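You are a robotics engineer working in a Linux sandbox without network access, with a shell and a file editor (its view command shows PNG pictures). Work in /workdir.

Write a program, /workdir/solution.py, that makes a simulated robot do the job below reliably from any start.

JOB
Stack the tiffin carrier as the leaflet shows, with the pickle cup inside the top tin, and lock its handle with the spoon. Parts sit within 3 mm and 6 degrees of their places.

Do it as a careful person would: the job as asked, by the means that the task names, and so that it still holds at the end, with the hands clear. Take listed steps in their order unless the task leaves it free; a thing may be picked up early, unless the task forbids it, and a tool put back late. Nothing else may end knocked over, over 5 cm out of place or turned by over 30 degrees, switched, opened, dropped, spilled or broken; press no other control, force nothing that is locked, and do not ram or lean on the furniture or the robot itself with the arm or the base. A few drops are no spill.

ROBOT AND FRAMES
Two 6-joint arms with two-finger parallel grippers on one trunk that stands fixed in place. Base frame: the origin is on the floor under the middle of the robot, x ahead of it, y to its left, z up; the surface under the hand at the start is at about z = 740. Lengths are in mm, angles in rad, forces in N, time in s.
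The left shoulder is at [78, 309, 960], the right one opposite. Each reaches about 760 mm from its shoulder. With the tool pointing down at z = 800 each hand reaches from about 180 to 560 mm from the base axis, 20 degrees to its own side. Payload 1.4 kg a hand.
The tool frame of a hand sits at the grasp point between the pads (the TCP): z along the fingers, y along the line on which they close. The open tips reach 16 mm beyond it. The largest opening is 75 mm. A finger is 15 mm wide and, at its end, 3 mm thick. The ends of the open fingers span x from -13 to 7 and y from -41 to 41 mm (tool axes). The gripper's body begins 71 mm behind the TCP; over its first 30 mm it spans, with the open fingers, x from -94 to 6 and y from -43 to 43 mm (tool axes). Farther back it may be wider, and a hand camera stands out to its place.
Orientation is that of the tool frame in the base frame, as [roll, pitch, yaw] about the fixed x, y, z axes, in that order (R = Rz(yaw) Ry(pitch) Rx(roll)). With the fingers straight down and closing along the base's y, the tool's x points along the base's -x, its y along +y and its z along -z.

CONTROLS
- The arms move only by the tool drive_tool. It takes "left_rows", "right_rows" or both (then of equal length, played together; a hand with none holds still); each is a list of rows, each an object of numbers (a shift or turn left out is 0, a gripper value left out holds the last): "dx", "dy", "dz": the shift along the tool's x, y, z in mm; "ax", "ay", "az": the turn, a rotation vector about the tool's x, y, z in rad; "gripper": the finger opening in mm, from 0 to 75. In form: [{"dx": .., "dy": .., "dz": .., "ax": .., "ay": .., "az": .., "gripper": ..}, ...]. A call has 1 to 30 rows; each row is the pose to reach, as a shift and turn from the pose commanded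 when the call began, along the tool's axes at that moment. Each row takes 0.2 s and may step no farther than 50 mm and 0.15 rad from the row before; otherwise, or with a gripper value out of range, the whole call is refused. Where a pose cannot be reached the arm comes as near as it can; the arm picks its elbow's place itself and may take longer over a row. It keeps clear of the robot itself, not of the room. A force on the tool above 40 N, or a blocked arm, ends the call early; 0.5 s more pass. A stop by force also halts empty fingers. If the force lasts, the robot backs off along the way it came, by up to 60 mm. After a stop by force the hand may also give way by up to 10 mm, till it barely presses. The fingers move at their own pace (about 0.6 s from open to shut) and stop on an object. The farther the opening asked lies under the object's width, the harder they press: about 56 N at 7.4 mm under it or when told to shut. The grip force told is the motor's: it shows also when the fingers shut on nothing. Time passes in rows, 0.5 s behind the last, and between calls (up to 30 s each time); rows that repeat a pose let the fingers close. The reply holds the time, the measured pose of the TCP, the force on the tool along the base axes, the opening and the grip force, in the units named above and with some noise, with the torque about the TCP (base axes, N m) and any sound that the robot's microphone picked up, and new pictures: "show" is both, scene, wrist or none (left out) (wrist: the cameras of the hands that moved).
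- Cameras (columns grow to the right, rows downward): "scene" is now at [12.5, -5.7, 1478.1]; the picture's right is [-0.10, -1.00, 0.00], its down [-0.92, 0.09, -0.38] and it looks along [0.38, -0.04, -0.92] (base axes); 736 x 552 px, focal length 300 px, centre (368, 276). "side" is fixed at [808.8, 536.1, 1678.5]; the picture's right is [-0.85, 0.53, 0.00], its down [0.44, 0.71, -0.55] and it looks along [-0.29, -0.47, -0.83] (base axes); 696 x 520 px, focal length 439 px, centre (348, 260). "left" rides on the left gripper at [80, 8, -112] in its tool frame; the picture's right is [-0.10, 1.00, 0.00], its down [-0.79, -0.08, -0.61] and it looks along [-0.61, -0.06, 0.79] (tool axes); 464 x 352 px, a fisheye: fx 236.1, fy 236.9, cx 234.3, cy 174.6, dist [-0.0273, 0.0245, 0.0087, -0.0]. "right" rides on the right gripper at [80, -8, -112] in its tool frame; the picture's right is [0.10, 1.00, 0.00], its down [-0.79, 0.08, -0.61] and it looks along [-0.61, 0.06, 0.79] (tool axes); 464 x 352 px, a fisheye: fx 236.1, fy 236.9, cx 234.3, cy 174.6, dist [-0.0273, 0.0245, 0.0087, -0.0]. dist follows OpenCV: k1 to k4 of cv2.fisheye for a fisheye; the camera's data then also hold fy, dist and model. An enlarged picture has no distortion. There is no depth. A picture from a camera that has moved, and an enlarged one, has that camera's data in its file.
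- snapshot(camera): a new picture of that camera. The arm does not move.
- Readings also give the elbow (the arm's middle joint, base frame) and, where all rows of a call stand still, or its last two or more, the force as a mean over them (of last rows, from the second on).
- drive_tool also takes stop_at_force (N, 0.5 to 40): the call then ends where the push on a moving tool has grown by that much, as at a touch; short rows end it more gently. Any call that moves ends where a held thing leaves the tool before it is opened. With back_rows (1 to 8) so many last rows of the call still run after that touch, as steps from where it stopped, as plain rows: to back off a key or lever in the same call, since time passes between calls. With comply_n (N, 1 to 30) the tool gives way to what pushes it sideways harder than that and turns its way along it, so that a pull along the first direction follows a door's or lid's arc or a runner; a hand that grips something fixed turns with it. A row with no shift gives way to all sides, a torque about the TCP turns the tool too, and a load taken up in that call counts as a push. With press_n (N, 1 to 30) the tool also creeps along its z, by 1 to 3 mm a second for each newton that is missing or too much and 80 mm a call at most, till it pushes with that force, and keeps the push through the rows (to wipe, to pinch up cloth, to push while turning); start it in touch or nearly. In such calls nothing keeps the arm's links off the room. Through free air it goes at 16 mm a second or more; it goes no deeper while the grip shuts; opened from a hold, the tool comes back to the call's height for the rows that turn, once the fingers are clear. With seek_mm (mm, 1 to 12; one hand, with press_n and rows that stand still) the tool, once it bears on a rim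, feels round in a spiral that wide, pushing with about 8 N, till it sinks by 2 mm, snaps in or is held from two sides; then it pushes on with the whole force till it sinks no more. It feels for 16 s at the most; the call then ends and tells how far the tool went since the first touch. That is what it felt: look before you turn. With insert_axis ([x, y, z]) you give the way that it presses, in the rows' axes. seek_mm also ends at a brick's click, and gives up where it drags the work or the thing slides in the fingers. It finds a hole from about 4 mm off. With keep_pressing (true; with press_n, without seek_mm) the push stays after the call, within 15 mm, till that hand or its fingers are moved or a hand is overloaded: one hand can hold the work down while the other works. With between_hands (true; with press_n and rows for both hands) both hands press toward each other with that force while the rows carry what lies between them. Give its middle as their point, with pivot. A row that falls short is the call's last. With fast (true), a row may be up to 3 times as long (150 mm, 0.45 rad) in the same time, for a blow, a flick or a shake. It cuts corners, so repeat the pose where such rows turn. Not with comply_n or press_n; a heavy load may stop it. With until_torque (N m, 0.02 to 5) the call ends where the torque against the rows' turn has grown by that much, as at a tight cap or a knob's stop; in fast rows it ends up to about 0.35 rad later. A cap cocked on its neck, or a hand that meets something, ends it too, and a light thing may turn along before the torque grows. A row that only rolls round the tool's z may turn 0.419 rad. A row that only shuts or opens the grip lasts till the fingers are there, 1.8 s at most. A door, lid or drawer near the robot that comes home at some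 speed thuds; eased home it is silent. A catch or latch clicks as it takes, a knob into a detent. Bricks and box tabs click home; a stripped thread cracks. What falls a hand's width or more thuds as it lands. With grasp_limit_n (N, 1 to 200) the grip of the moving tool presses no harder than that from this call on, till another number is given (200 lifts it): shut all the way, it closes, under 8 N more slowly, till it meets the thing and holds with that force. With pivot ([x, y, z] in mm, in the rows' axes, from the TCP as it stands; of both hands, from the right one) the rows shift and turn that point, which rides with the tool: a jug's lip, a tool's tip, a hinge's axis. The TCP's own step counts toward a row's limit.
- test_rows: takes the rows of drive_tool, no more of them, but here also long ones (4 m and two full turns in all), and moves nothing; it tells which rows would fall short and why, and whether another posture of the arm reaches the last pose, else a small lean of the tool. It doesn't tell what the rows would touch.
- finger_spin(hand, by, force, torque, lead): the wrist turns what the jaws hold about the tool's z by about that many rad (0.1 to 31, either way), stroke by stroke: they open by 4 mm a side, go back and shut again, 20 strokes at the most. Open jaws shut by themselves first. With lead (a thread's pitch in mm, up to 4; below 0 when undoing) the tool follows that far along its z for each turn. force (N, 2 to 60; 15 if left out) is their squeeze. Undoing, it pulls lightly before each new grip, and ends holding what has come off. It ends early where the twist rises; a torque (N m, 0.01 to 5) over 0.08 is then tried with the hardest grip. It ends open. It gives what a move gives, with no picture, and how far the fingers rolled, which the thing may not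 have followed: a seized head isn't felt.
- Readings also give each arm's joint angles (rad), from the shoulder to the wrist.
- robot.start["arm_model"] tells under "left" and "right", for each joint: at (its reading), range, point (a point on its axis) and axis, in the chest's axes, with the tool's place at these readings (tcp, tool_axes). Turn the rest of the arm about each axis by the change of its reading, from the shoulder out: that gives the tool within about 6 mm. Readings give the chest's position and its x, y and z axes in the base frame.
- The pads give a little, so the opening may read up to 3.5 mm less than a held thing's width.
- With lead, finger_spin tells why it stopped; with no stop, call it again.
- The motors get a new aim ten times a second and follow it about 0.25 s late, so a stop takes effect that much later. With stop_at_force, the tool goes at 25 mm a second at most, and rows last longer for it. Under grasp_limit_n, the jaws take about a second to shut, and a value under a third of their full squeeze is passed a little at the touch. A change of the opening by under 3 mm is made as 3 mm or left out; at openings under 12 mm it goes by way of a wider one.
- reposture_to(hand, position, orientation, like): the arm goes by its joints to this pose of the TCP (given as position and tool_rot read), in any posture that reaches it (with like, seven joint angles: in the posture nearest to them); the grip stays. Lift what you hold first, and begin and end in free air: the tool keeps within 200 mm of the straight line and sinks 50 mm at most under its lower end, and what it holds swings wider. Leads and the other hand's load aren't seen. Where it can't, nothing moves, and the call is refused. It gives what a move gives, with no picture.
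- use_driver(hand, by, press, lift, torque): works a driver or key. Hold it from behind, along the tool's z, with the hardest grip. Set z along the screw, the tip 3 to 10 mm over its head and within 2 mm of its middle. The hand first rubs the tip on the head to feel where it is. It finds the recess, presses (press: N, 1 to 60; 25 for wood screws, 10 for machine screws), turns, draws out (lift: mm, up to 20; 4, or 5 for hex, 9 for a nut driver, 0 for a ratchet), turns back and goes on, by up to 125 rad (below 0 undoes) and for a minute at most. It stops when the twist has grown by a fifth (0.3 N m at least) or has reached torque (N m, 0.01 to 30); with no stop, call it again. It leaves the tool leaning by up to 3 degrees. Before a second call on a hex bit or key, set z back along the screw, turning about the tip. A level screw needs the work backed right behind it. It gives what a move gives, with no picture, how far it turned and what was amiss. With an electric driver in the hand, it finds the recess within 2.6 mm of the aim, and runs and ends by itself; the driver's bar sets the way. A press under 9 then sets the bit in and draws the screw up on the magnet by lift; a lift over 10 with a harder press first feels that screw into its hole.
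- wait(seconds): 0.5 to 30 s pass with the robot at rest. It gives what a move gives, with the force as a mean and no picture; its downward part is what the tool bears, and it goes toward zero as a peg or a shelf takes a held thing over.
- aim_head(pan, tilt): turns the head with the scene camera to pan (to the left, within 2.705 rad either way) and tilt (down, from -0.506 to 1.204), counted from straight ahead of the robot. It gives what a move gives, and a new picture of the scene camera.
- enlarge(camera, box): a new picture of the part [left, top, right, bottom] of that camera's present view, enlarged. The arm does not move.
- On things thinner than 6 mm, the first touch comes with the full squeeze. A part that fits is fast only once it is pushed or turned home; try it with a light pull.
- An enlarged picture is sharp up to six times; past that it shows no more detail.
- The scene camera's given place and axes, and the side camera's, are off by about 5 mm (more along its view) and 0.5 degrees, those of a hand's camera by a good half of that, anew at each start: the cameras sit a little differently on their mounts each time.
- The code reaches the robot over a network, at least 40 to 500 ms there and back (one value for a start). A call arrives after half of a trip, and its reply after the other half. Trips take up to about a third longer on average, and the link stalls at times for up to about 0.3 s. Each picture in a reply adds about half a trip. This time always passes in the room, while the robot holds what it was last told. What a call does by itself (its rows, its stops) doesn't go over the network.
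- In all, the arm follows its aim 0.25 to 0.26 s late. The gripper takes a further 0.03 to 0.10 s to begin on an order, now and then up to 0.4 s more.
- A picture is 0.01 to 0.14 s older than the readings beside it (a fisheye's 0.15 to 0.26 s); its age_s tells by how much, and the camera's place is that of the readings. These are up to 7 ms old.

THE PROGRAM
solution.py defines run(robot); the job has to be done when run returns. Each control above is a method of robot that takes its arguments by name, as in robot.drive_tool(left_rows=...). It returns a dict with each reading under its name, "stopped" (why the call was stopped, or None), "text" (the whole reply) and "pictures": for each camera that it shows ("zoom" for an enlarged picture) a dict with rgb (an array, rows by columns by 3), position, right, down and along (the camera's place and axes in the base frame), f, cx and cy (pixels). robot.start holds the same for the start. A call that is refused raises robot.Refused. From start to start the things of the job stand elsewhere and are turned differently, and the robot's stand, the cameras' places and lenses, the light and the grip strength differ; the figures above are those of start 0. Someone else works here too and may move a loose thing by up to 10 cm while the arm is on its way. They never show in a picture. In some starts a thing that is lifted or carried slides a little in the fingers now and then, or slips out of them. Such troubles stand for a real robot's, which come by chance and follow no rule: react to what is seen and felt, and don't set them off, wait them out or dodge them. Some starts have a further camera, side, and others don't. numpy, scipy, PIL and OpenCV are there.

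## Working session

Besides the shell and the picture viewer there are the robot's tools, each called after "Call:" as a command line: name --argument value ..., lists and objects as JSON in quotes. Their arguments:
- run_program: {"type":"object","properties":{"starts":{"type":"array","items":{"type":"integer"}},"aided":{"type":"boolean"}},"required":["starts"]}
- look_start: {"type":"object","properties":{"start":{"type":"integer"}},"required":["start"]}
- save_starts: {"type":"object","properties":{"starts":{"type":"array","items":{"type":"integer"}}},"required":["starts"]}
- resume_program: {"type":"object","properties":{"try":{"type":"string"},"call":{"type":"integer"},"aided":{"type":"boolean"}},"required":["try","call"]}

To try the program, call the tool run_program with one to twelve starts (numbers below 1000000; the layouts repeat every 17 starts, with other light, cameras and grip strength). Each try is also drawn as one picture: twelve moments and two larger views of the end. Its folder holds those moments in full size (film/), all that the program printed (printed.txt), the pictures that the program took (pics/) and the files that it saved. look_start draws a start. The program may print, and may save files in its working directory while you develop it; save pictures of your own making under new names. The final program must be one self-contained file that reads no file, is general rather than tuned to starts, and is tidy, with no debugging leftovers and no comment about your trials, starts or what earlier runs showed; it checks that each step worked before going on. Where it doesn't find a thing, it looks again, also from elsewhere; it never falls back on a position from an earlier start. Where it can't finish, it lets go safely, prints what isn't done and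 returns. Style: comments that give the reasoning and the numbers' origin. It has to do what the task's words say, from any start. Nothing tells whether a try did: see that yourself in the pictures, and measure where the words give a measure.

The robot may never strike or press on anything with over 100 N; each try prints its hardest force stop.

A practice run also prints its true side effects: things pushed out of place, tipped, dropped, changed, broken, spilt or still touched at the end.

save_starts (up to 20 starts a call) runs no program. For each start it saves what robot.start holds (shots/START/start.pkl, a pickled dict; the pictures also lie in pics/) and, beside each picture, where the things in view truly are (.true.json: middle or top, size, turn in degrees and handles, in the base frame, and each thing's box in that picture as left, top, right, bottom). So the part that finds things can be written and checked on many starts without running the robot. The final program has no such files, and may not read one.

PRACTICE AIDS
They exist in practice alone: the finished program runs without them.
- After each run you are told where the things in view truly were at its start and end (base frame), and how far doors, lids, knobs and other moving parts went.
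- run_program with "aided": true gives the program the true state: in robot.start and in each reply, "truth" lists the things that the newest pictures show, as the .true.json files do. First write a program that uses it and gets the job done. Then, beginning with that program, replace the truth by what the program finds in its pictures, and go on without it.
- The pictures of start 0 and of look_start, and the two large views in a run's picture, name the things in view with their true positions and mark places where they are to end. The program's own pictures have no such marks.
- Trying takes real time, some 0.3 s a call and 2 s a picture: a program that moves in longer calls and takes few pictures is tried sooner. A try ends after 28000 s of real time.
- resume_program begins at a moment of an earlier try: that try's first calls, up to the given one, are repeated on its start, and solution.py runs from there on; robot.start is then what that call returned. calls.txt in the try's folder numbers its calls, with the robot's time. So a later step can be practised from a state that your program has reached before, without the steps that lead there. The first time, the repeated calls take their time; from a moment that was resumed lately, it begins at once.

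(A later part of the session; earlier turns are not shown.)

Call:
run_program --starts '[39,44,45,48,50,51,53,57,60,63,64,66]' --aided true

```text
start 39: the program ran to its end; ended at 1671 s after 905 calls; force stops 0; side effects: none; picture: runs/040_start39/film.png
truly, at the start (base frame, mm): tiffin frame middle [522.0, 108.0, 829.0], turned -101.0 degrees; tiffin tin middle [587.0, 333.0, 764.0], turned 153.0 degrees; tin lid middle [420.0, 285.0, 750.0], turned -90.0 degrees; tiffin tin middle [684.0, -93.0, 764.0], turned 90.0 degrees; tin lid middle [485.0, -57.0, 750.0], turned -151.0 degrees; tiffin tin middle [566.0, 505.0, 764.0], turned -86.0 degrees; tin lid middle [401.0, -255.0, 750.0], turned 44.0 degrees; pickle cup middle [317.0, 375.0, 752.0], turned 167.0 degrees; carrying handle middle [392.0, 121.0, 763.0], turned 81.0 degrees; locking spoon middle [292.0, 59.0, 761.0], turned -93.0 degrees; spoon rest middle [293.0, 64.0, 752.0], turned -93.0 degrees
truly, at the end (base frame, mm): tiffin frame middle [412.0, -3.0, 829.0], turned -90.0 degrees; tiffin tin middle [412.0, -4.0, 815.0], turned 90.0 degrees; tin lid middle [413.0, -5.0, 878.0], turned -80.0 degrees; tiffin tin middle [413.0, -5.0, 862.0], turned 90.0 degrees; tin lid middle [412.0, -4.0, 832.0], turned 159.0 degrees; tiffin tin middle [412.0, -4.0, 769.0], turned 91.0 degrees; tin lid middle [411.0, -4.0, 785.0], turned 95.0 degrees; pickle cup middle [414.0, -4.0, 854.0], turned 7.0 degrees; carrying handle middle [412.0, -2.0, 911.0], turned 90.0 degrees; locking spoon middle [411.0, -24.0, 896.0], turned -90.0 degrees
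70 Trying again: the handle isn't where it was
98 Trying again: the right arm was stopped: stopped in row 12 (right hand): the held thing left the tool; the commanded pose is
163 Trying again: the left arm was stopped: stopped in row 7 (left hand): the held thing left the tool; the commanded pose is no
905 The handle is locked, but the spoon's bowl isn't level.
lid@23 han@68 han@77 han@107 fra@137 fra@175 tin@210 ok lid@254 ok tin@308 ok lid@356 ok tin@397 tin@437 ok cup@480 ok lid@519 ok han@559 ok spo@614 spo@696 spo@744 spo@786 spo@831 spo@867 cpu 122

start 44: the program ran to its end; ended at 1142 s after 574 calls; force stops 0; side effects: none; picture: runs/040_start44/film.png
truly, at the start (base frame, mm): tiffin frame middle [404.0, 7.0, 829.0], turned -95.0 degrees; tiffin tin middle [520.0, 186.0, 764.0], turned -118.0 degrees; tin lid middle [312.0, 173.0, 750.0], turned -92.0 degrees; tiffin tin middle [586.0, -75.0, 764.0], turned 104.0 degrees; tin lid middle [340.0, -147.0, 750.0], turned -79.0 degrees; tiffin tin middle [366.0, 466.0, 764.0], turned -42.0 degrees; tin lid middle [364.0, -316.0, 750.0], turned 48.0 degrees; pickle cup middle [316.0, 278.0, 752.0], turned -176.0 degrees; carrying handle middle [285.0, 20.0, 763.0], turned -90.0 degrees; locking spoon middle [194.0, -52.0, 761.0], turned -75.0 degrees; spoon rest middle [193.0, -47.0, 752.0], turned -75.0 degrees
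truly, at the end (base frame, mm): tiffin frame middle [372.0, 4.0, 829.0], turned -92.0 degrees; tiffin tin middle [373.0, 3.0, 815.0], turned 88.0 degrees; tin lid middle [373.0, 3.0, 878.0], turned -54.0 degrees; tiffin tin middle [373.0, 3.0, 862.0], turned 88.0 degrees; tin lid middle [374.0, 4.0, 785.0], turned -160.0 degrees; tiffin tin middle [373.0, 4.0, 769.0], turned -92.0 degrees; tin lid middle [373.0, 4.0, 832.0], turned -154.0 degrees; pickle cup middle [373.0, 5.0, 854.0], turned -164.0 degrees; carrying handle middle [372.0, 5.0, 911.0], turned -92.0 degrees; locking spoon middle [370.0, -16.0, 896.0], turned -92.0 degrees
26 Trying again: the handle isn't where it was
han@23 han@33 fra@68 tin@102 ok lid@147 ok tin@188 ok lid@236 ok tin@272 tin@306 ok cup@340 ok lid@378 ok han@418 ok spo@464 spo@529 cpu 86

start 45: the program ran to its end; ended at 1042 s after 595 calls; force stops 0; side effects: none; picture: runs/040_start45/film.png
truly, at the start (base frame, mm): tiffin frame middle [523.0, 144.0, 829.0], turned -121.0 degrees; tiffin tin middle [447.0, 353.0, 764.0], turned -94.0 degrees; tin lid middle [301.0, 364.0, 750.0], turned -106.0 degrees; tiffin tin middle [549.0, -73.0, 764.0], turned 84.0 degrees; tin lid middle [377.0, -53.0, 750.0], turned -103.0 degrees; tiffin tin middle [535.0, 531.0, 764.0], turned 146.0 degrees; tin lid middle [395.0, -218.0, 750.0], turned 8.0 degrees; pickle cup middle [344.0, 506.0, 752.0], turned -25.0 degrees; carrying handle middle [353.0, 175.0, 763.0], turned -80.0 degrees; locking spoon middle [257.0, 147.0, 761.0], turned -96.0 degrees; spoon rest middle [258.0, 153.0, 752.0], turned -96.0 degrees
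truly, at the end (base frame, mm): tiffin frame middle [369.0, -4.0, 829.0], turned -94.0 degrees; tiffin tin middle [368.0, -3.0, 769.0], turned 87.0 degrees; tin lid middle [368.0, -4.0, 832.0], turned 71.0 degrees; tiffin tin middle [368.0, -4.0, 815.0], turned 87.0 degrees; tin lid middle [369.0, -5.0, 879.0], turned 5.0 degrees; tiffin tin middle [369.0, -5.0, 862.0], turned 87.0 degrees; tin lid middle [369.0, -3.0, 785.0], turned -64.0 degrees; pickle cup middle [369.0, -5.0, 854.0], turned -76.0 degrees; carrying handle middle [369.0, -3.0, 912.0], turned -94.0 degrees; locking spoon middle [366.0, -22.0, 896.0], turned -94.0 degrees; spoon rest middle [258.0, 153.0, 752.0], turned -96.0 degrees
lid@26 fra@54 tin@93 ok lid@145 ok tin@187 tin@217 ok lid@261 ok tin@294 ok cup@341 NO cup@374 ok lid@402 ok han@437 ok spo@482 spo@543 cpu 82

start 48: the program ran to its end; ended at 1225 s after 752 calls; force stops 0; side effects: none; picture: runs/040_start48/film.png
truly, at the start (base frame, mm): tiffin frame middle [543.0, 94.0, 829.0], turned -9.0 degrees; tiffin tin middle [579.0, 292.0, 764.0], turned -77.0 degrees; tin lid middle [420.0, 235.0, 750.0], turned -90.0 degrees; tiffin tin middle [572.0, -114.0, 764.0], turned 43.0 degrees; tin lid middle [405.0, -119.0, 750.0], turned -78.0 degrees; tiffin tin middle [378.0, 464.0, 764.0], turned 109.0 degrees; tin lid middle [546.0, -310.0, 750.0], turned 137.0 degrees; pickle cup middle [400.0, 339.0, 752.0], turned 129.0 degrees; carrying handle middle [407.0, 64.0, 763.0], turned -95.0 degrees; locking spoon middle [294.0, 103.0, 761.0], turned -90.0 degrees; spoon rest middle [294.0, 109.0, 752.0], turned -90.0 degrees
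truly, at the end (base frame, mm): tiffin frame middle [404.0, 3.0, 829.0], turned -92.0 degrees; tiffin tin middle [405.0, 4.0, 862.0], turned -92.0 degrees; tin lid middle [405.0, 2.0, 785.0], turned -132.0 degrees; tiffin tin middle [405.0, 3.0, 815.0], turned 88.0 degrees; tin lid middle [405.0, 3.0, 832.0], turned -141.0 degrees; tiffin tin middle [405.0, 3.0, 769.0], turned -92.0 degrees; tin lid middle [405.0, 5.0, 878.0], turned -176.0 degrees; pickle cup middle [405.0, 3.0, 854.0], turned 106.0 degrees; carrying handle middle [404.0, 4.0, 911.0], turned -92.0 degrees; locking spoon middle [402.0, -17.0, 896.0], turned -92.0 degrees
111 Trying again: the left arm was stopped: stopped in row 9 (left hand): the held thing left the tool; the commanded pose is no
lid@25 han@52 fra@88 fra@124 tin@154 ok lid@199 ok tin@248 ok lid@296 ok tin@337 ok cup@381 ok lid@422 ok han@477 ok spo@526 spo@596 spo@656 spo@690 spo@720 cpu 97

start 50: the program ran to its end; ended at 1070 s after 584 calls; force stops 0; side effects: none; picture: runs/040_start50/film.png
truly, at the start (base frame, mm): tiffin frame middle [489.0, -29.0, 829.0], turned 58.0 degrees; tiffin tin middle [486.0, 189.0, 764.0], turned -116.0 degrees; tin lid middle [316.0, 144.0, 750.0], turned -75.0 degrees; tiffin tin middle [618.0, -203.0, 764.0], turned 162.0 degrees; tin lid middle [309.0, -177.0, 750.0], turned -88.0 degrees; tiffin tin middle [496.0, 388.0, 764.0], turned 99.0 degrees; tin lid middle [432.0, -349.0, 750.0], turned -159.0 degrees; pickle cup middle [333.0, 308.0, 752.0], turned 14.0 degrees; carrying handle middle [314.0, -22.0, 763.0], turned -104.0 degrees; locking spoon middle [215.0, -43.0, 761.0], turned -92.0 degrees; spoon rest middle [215.0, -38.0, 752.0], turned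 -92.0 degrees
truly, at the end (base frame, mm): tiffin frame middle [371.0, -6.0, 829.0], turned 89.0 degrees; tiffin tin middle [372.0, -7.0, 862.0], turned 89.0 degrees; tin lid middle [372.0, -7.0, 878.0], turned -56.0 degrees; tiffin tin middle [372.0, -6.0, 769.0], turned -91.0 degrees; tin lid middle [372.0, -6.0, 832.0], turned -99.0 degrees; tiffin tin middle [372.0, -6.0, 815.0], turned -91.0 degrees; tin lid middle [372.0, -5.0, 785.0], turned 161.0 degrees; pickle cup middle [373.0, -6.0, 854.0], turned 13.0 degrees; carrying handle middle [372.0, -5.0, 911.0], turned 89.0 degrees; locking spoon middle [370.0, -26.0, 896.0], turned -91.0 degrees
181 Trying again: the tin has slipped out
han@23 fra@52 tin@84 ok lid@131 ok tin@166 tin@189 ok lid@234 ok tin@269 ok cup@307 ok lid@354 ok han@397 ok spo@449 spo@508 spo@553 cpu 77

start 51: the program ran to its end; ended at 1185 s after 706 calls; force stops 0; side effects: none; picture: runs/040_start51/film.png
truly, at the start (base frame, mm): tiffin frame middle [605.0, 5.0, 829.0], turned -32.0 degrees; tiffin tin middle [590.0, 187.0, 764.0], turned -99.0 degrees; tin lid middle [439.0, 205.0, 750.0], turned -80.0 degrees; tiffin tin middle [725.0, -180.0, 764.0], turned -38.0 degrees; tin lid middle [436.0, -238.0, 750.0], turned -95.0 degrees; tiffin tin middle [599.0, 427.0, 764.0], turned 172.0 degrees; tin lid middle [520.0, -423.0, 750.0], turned 80.0 degrees; pickle cup middle [429.0, 440.0, 752.0], turned -163.0 degrees; carrying handle middle [434.0, -26.0, 763.0], turned -111.0 degrees; locking spoon middle [313.0, 73.0, 761.0], turned -101.0 degrees; spoon rest middle [315.0, 78.0, 752.0], turned -101.0 degrees
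truly, at the end (base frame, mm): tiffin frame middle [416.0, -3.0, 829.0], turned -90.0 degrees; tiffin tin middle [417.0, -2.0, 862.0], turned 90.0 degrees; tin lid middle [417.0, -3.0, 785.0], turned -10.0 degrees; tiffin tin middle [416.0, -4.0, 815.0], turned 90.0 degrees; tin lid middle [416.0, -2.0, 878.0], turned -105.0 degrees; tiffin tin middle [417.0, -3.0, 769.0], turned 90.0 degrees; tin lid middle [416.0, -3.0, 832.0], turned 90.0 degrees; pickle cup middle [417.0, -2.0, 854.0], turned 76.0 degrees; carrying handle middle [416.0, -1.0, 911.0], turned -90.0 degrees; locking spoon middle [415.0, -23.0, 896.0], turned -90.0 degrees
han@25 fra@55 tin@87 ok lid@133 ok tin@177 ok lid@220 ok tin@261 tin@290 ok cup@322 NO cup@358 ok lid@391 ok han@427 ok spo@470 spo@553 spo@607 spo@640 spo@670 cpu 89

start 53: the program ran to its end; ended at 974 s after 582 calls; force stops 0; side effects: none; picture: runs/040_start53/film.png
truly, at the start (base frame, mm): tiffin frame middle [471.0, 187.0, 829.0], turned 94.0 degrees; tiffin tin middle [488.0, 340.0, 764.0], turned -166.0 degrees; tin lid middle [285.0, 404.0, 750.0], turned -176.0 degrees; tiffin tin middle [490.0, -44.0, 764.0], turned 91.0 degrees; tin lid middle [317.0, -123.0, 750.0], turned 77.0 degrees; tiffin tin middle [351.0, 601.0, 764.0], turned -117.0 degrees; tin lid middle [477.0, -307.0, 750.0], turned -64.0 degrees; pickle cup middle [479.0, 509.0, 752.0], turned -89.0 degrees; carrying handle middle [334.0, 115.0, 763.0], turned -89.0 degrees; locking spoon middle [262.0, 136.0, 761.0], turned -90.0 degrees; spoon rest middle [262.0, 141.0, 752.0], turned -90.0 degrees
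truly, at the end (base frame, mm): tiffin frame middle [386.0, 2.0, 829.0], turned 88.0 degrees; tiffin tin middle [387.0, 3.0, 862.0], turned 88.0 degrees; tin lid middle [387.0, 2.0, 878.0], turned 43.0 degrees; tiffin tin middle [387.0, 3.0, 815.0], turned -92.0 degrees; tin lid middle [387.0, 4.0, 832.0], turned 35.0 degrees; tiffin tin middle [387.0, 3.0, 769.0], turned 88.0 degrees; tin lid middle [387.0, 3.0, 785.0], turned -65.0 degrees; pickle cup middle [388.0, 2.0, 854.0], turned 168.0 degrees; carrying handle middle [387.0, 4.0, 912.0], turned -93.0 degrees; locking spoon middle [384.0, -17.0, 896.0], turned -92.0 degrees; spoon rest middle [262.0, 141.0, 752.0], turned -90.0 degrees
275 Trying again: the tin isn't where it was
tin@25 han@56 fra@83 tin@118 ok lid@156 ok tin@192 ok lid@229 ok tin@270 tin@282 ok cup@320 NO cup@362 ok lid@393 ok han@433 ok spo@483 spo@541 cpu 73

start 57: the program ran to its end; ended at 1291 s after 832 calls; force stops 0; side effects: none; picture: runs/040_start57/film.png
truly, at the start (base frame, mm): tiffin frame middle [423.0, -32.0, 829.0], turned 78.0 degrees; tiffin tin middle [474.0, 192.0, 764.0], turned -100.0 degrees; tin lid middle [333.0, 181.0, 750.0], turned -94.0 degrees; tiffin tin middle [544.0, -266.0, 764.0], turned 83.0 degrees; tin lid middle [401.0, -226.0, 750.0], turned -80.0 degrees; tiffin tin middle [432.0, 379.0, 764.0], turned -48.0 degrees; tin lid middle [348.0, -405.0, 750.0], turned -61.0 degrees; pickle cup middle [570.0, -124.0, 752.0], turned 121.0 degrees; carrying handle middle [295.0, -47.0, 763.0], turned -98.0 degrees; locking spoon middle [196.0, 1.0, 761.0], turned -105.0 degrees; spoon rest middle [198.0, 6.0, 752.0], turned -105.0 degrees
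truly, at the end (base frame, mm): tiffin frame middle [361.0, -40.0, 829.0], turned 85.0 degrees; tiffin tin middle [361.0, -42.0, 862.0], turned -96.0 degrees; tin lid middle [361.0, -42.0, 878.0], turned 160.0 degrees; tiffin tin middle [360.0, -41.0, 769.0], turned -96.0 degrees; tin lid middle [360.0, -41.0, 785.0], turned -66.0 degrees; tiffin tin middle [361.0, -41.0, 815.0], turned -96.0 degrees; tin lid middle [361.0, -40.0, 832.0], turned -17.0 degrees; pickle cup middle [362.0, -41.0, 854.0], turned 156.0 degrees; carrying handle middle [361.0, -40.0, 911.0], turned 85.0 degrees; locking spoon middle [358.0, -60.0, 896.0], turned -96.0 degrees
66 Trying again: the handle isn't seen in the hand
221 Trying again: the lid isn't where it was
han@38 han@86 fra@120 tin@163 ok lid@214 lid@232 ok tin@273 ok lid@325 ok tin@366 tin@408 ok cup@447 NO cup@483 NO cup@533 ok lid@563 ok han@608 ok spo@669 spo@735 spo@793 cpu 129

start 60: the program ran to its end; ended at 822 s after 495 calls; force stops 0; side effects: none; picture: runs/040_start60/film.png
truly, at the start (base frame, mm): tiffin frame middle [399.0, 119.0, 829.0], turned -96.0 degrees; tiffin tin middle [462.0, 293.0, 764.0], turned -53.0 degrees; tin lid middle [234.0, 314.0, 750.0], turned 11.0 degrees; tiffin tin middle [645.0, 57.0, 764.0], turned -18.0 degrees; tin lid middle [341.0, -62.0, 750.0], turned -128.0 degrees; tiffin tin middle [416.0, 520.0, 764.0], turned -148.0 degrees; tin lid middle [633.0, -159.0, 750.0], turned 180.0 degrees; pickle cup middle [253.0, 439.0, 752.0], turned 28.0 degrees; carrying handle middle [281.0, 127.0, 763.0], turned -90.0 degrees; locking spoon middle [209.0, 99.0, 761.0], turned -94.0 degrees; spoon rest middle [210.0, 104.0, 752.0], turned -94.0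 degrees
truly, at the end (base frame, mm): tiffin frame middle [342.0, -33.0, 829.0], turned -99.0 degrees; tiffin tin middle [343.0, -33.0, 815.0], turned -99.0 degrees; tin lid middle [343.0, -33.0, 832.0], turned -97.0 degrees; tiffin tin middle [341.0, -32.0, 862.0], turned -99.0 degrees; tin lid middle [343.0, -34.0, 785.0], turned 144.0 degrees; tiffin tin middle [343.0, -34.0, 769.0], turned 81.0 degrees; tin lid middle [342.0, -32.0, 878.0], turned -89.0 degrees; pickle cup middle [342.0, -31.0, 854.0], turned -21.0 degrees; carrying handle middle [342.0, -32.0, 911.0], turned -99.0 degrees; locking spoon middle [338.0, -52.0, 896.0], turned -99.0 degrees; spoon rest middle [209.0, 104.0, 752.0], turned -93.0 degrees
lid@23 fra@48 tin@80 ok lid@122 ok tin@157 ok lid@195 ok tin@231 ok cup@279 ok lid@315 ok han@355 ok spo@394 spo@448 cpu 59

start 63: the program ran to its end; ended at 1004 s after 575 calls; force stops 0; side effects: none; picture: runs/040_start63/film.png
truly, at the start (base frame, mm): tiffin frame middle [429.0, 139.0, 829.0], turned -138.0 degrees; tiffin tin middle [440.0, 395.0, 764.0], turned -100.0 degrees; tin lid middle [276.0, 513.0, 750.0], turned -131.0 degrees; tiffin tin middle [621.0, 35.0, 764.0], turned -163.0 degrees; tin lid middle [283.0, -151.0, 750.0], turned -150.0 degrees; tiffin tin middle [457.0, 602.0, 764.0], turned -140.0 degrees; tin lid middle [529.0, -197.0, 750.0], turned -171.0 degrees; pickle cup middle [263.0, 370.0, 752.0], turned -13.0 degrees; carrying handle middle [281.0, 167.0, 763.0], turned -87.0 degrees; locking spoon middle [202.0, 190.0, 761.0], turned -98.0 degrees; spoon rest middle [203.0, 195.0, 752.0], turned -98.0 degrees
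truly, at the end (base frame, mm): tiffin frame middle [356.0, -2.0, 829.0], turned -94.0 degrees; tiffin tin middle [357.0, -3.0, 769.0], turned 86.0 degrees; tin lid middle [356.0, -3.0, 785.0], turned 116.0 degrees; tiffin tin middle [357.0, -3.0, 862.0], turned -94.0 degrees; tin lid middle [357.0, -2.0, 878.0], turned 165.0 degrees; tiffin tin middle [357.0, -3.0, 815.0], turned 86.0 degrees; tin lid middle [357.0, -2.0, 832.0], turned -95.0 degrees; pickle cup middle [356.0, -1.0, 854.0], turned 177.0 degrees; carrying handle middle [356.0, -1.0, 911.0], turned -94.0 degrees; locking spoon middle [354.0, -21.0, 896.0], turned -94.0 degrees; spoon rest middle [203.0, 195.0, 752.0], turned -98.0 degrees
234 Trying again: the tin isn't where it was
535 Trying again: the spoon isn't seen in the hand
fra@26 tin@57 ok lid@100 ok tin@141 ok lid@184 ok tin@232 tin@241 ok cup@283 ok lid@315 ok han@355 ok spo@394 spo@494 spo@541 cpu 74

start 64: the program ran to its end; ended at 1045 s after 638 calls; force stops 0; side effects: none; picture: runs/040_start64/film.png
truly, at the start (base frame, mm): tiffin frame middle [461.0, 11.0, 829.0], turned -72.0 degrees; tiffin tin middle [453.0, 188.0, 764.0], turned -91.0 degrees; tin lid middle [261.0, 190.0, 750.0], turned -110.0 degrees; tiffin tin middle [451.0, -160.0, 764.0], turned -169.0 degrees; tin lid middle [271.0, -287.0, 750.0], turned -78.0 degrees; tiffin tin middle [281.0, 419.0, 764.0], turned -106.0 degrees; tin lid middle [514.0, -344.0, 750.0], turned -65.0 degrees; pickle cup middle [411.0, 324.0, 752.0], turned -102.0 degrees; carrying handle middle [312.0, -90.0, 763.0], turned 107.0 degrees; locking spoon middle [188.0, 3.0, 761.0], turned -93.0 degrees; spoon rest middle [189.0, 8.0, 752.0],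 turned -93.0 degrees; leaflet middle [674.0, 296.0, 873.0], turned -97.0 degrees
truly, at the end (base frame, mm): tiffin frame middle [370.0, -14.0, 829.0], turned -95.0 degrees; tiffin tin middle [371.0, -13.0, 862.0], turned -95.0 degrees; tin lid middle [371.0, -13.0, 878.0], turned -145.0 degrees; tiffin tin middle [371.0, -14.0, 769.0], turned -95.0 degrees; tin lid middle [371.0, -13.0, 832.0], turned 87.0 degrees; tiffin tin middle [371.0, -14.0, 815.0], turned 85.0 degrees; tin lid middle [372.0, -14.0, 785.0], turned -60.0 degrees; pickle cup middle [371.0, -13.0, 854.0], turned 127.0 degrees; carrying handle middle [370.0, -13.0, 911.0], turned -95.0 degrees; locking spoon middle [367.0, -34.0, 896.0], turned -95.0 degrees
223 Trying again: the tin isn't where it was
han@38 fra@83 tin@124 ok lid@171 ok tin@217 tin@234 tin@268 ok lid@308 ok tin@347 ok cup@388 ok lid@426 ok han@472 ok spo@523 spo@581 cpu 110

start 66: the program ran to its end; ended at 1560 s after 768 calls; force stops 0; side effects: none; picture: runs/040_start66/film.png
truly, at the start (base frame, mm): tiffin frame middle [504.0, 44.0, 829.0], turned 86.0 degrees; tiffin tin middle [472.0, 220.0, 764.0], turned 95.0 degrees; tin lid middle [227.0, 248.0, 750.0], turned -89.0 degrees; tiffin tin middle [561.0, -105.0, 764.0], turned 2.0 degrees; tin lid middle [313.0, -162.0, 750.0], turned 0.0 degrees; tiffin tin middle [420.0, 388.0, 764.0], turned -32.0 degrees; tin lid middle [542.0, -285.0, 750.0], turned 19.0 degrees; pickle cup middle [292.0, 356.0, 752.0], turned -19.0 degrees; carrying handle middle [349.0, 114.0, 763.0], turned -94.0 degrees; locking spoon middle [203.0, 42.0, 761.0], turned -113.0 degrees; spoon rest middle [205.0, 47.0, 752.0], turned -113.0 degrees
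truly, at the end (base frame, mm): tiffin frame middle [388.0, -18.0, 829.0], turned 85.0 degrees; tiffin tin middle [389.0, -17.0, 862.0], turned 86.0 degrees; tin lid middle [389.0, -17.0, 878.0], turned -134.0 degrees; tiffin tin middle [388.0, -18.0, 769.0], turned 85.0 degrees; tin lid middle [388.0, -18.0, 785.0], turned -105.0 degrees; tiffin tin middle [387.0, -17.0, 815.0], turned -95.0 degrees; tin lid middle [387.0, -17.0, 832.0], turned 104.0 degrees; pickle cup middle [389.0, -16.0, 854.0], turned 179.0 degrees; carrying handle middle [387.0, -17.0, 911.0], turned -95.0 degrees; locking spoon middle [386.0, -38.0, 896.0], turned -95.0 degrees
491 Trying again: the spoon isn't where it was
615 Trying again: the spoon isn't seen in the hand
han@38 fra@67 tin@109 ok lid@159 ok tin@205 ok lid@250 ok tin@292 ok cup@332 ok lid@381 ok han@431 ok spo@488 spo@506 spo@573 spo@621 spo@660 spo@708 spo@742 cpu 126
```

```bash
cd /workdir && cp -r src bak/src_run040 && wc -l src/* && ls runs | tail -30 && grep '!!' runs/040*/log.txt | cut -c1-220
```

```text
   172 src/10_geom.py
   545 src/20_vision.py
   348 src/30_plan.py
   230 src/40_arm.py
   283 src/50_bench.py
   645 src/60_job.py
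  2223 total
036_start5
036_start6
036_start7
036_start8
037_start7
038_start1
039_start34
039_start35
039_start36
039_start37
039_start38
039_start40
039_start41
039_start43
039_start46
039_start47
039_start49
039_start8
040_start39
040_start44
040_start45
040_start48
040_start50
040_start51
040_start53
040_start57
040_start60
040_start63
040_start64
040_start66
runs/040_start39/log.txt:   !! 98 stopped in row 12 (right hand): the held thing left the tool; the commanded pose is now the measured one ['stopped in row 12 (right hand): the held thing left the tool; the commanded pos
runs/040_start39/log.txt:   !! 163 stopped in row 7 (left hand): the held thing left the tool; the commanded pose is now the measured one ['stopped in row 7 (left hand): the held thing left the tool; the commanded pose i
runs/040_start48/log.txt:   !! 111 stopped in row 9 (left hand): the held thing left the tool; the commanded pose is now the measured one ['stopped in row 9 (left hand): the held thing left the tool; the commanded pose i
```

```bash
cd /workdir && cat mk.sh
```

```text
#!/bin/bash
# mk.sh [extra dev files]: solution.py = src + dev hooks (+extras); mk.sh final: src only
cd /workdir
if [ "$1" = final ]; then cat src/*.py > solution.py; else cat src/*.py dev/hooks.py "$@" > solution.py; fi
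python3 -c "import solution"
```

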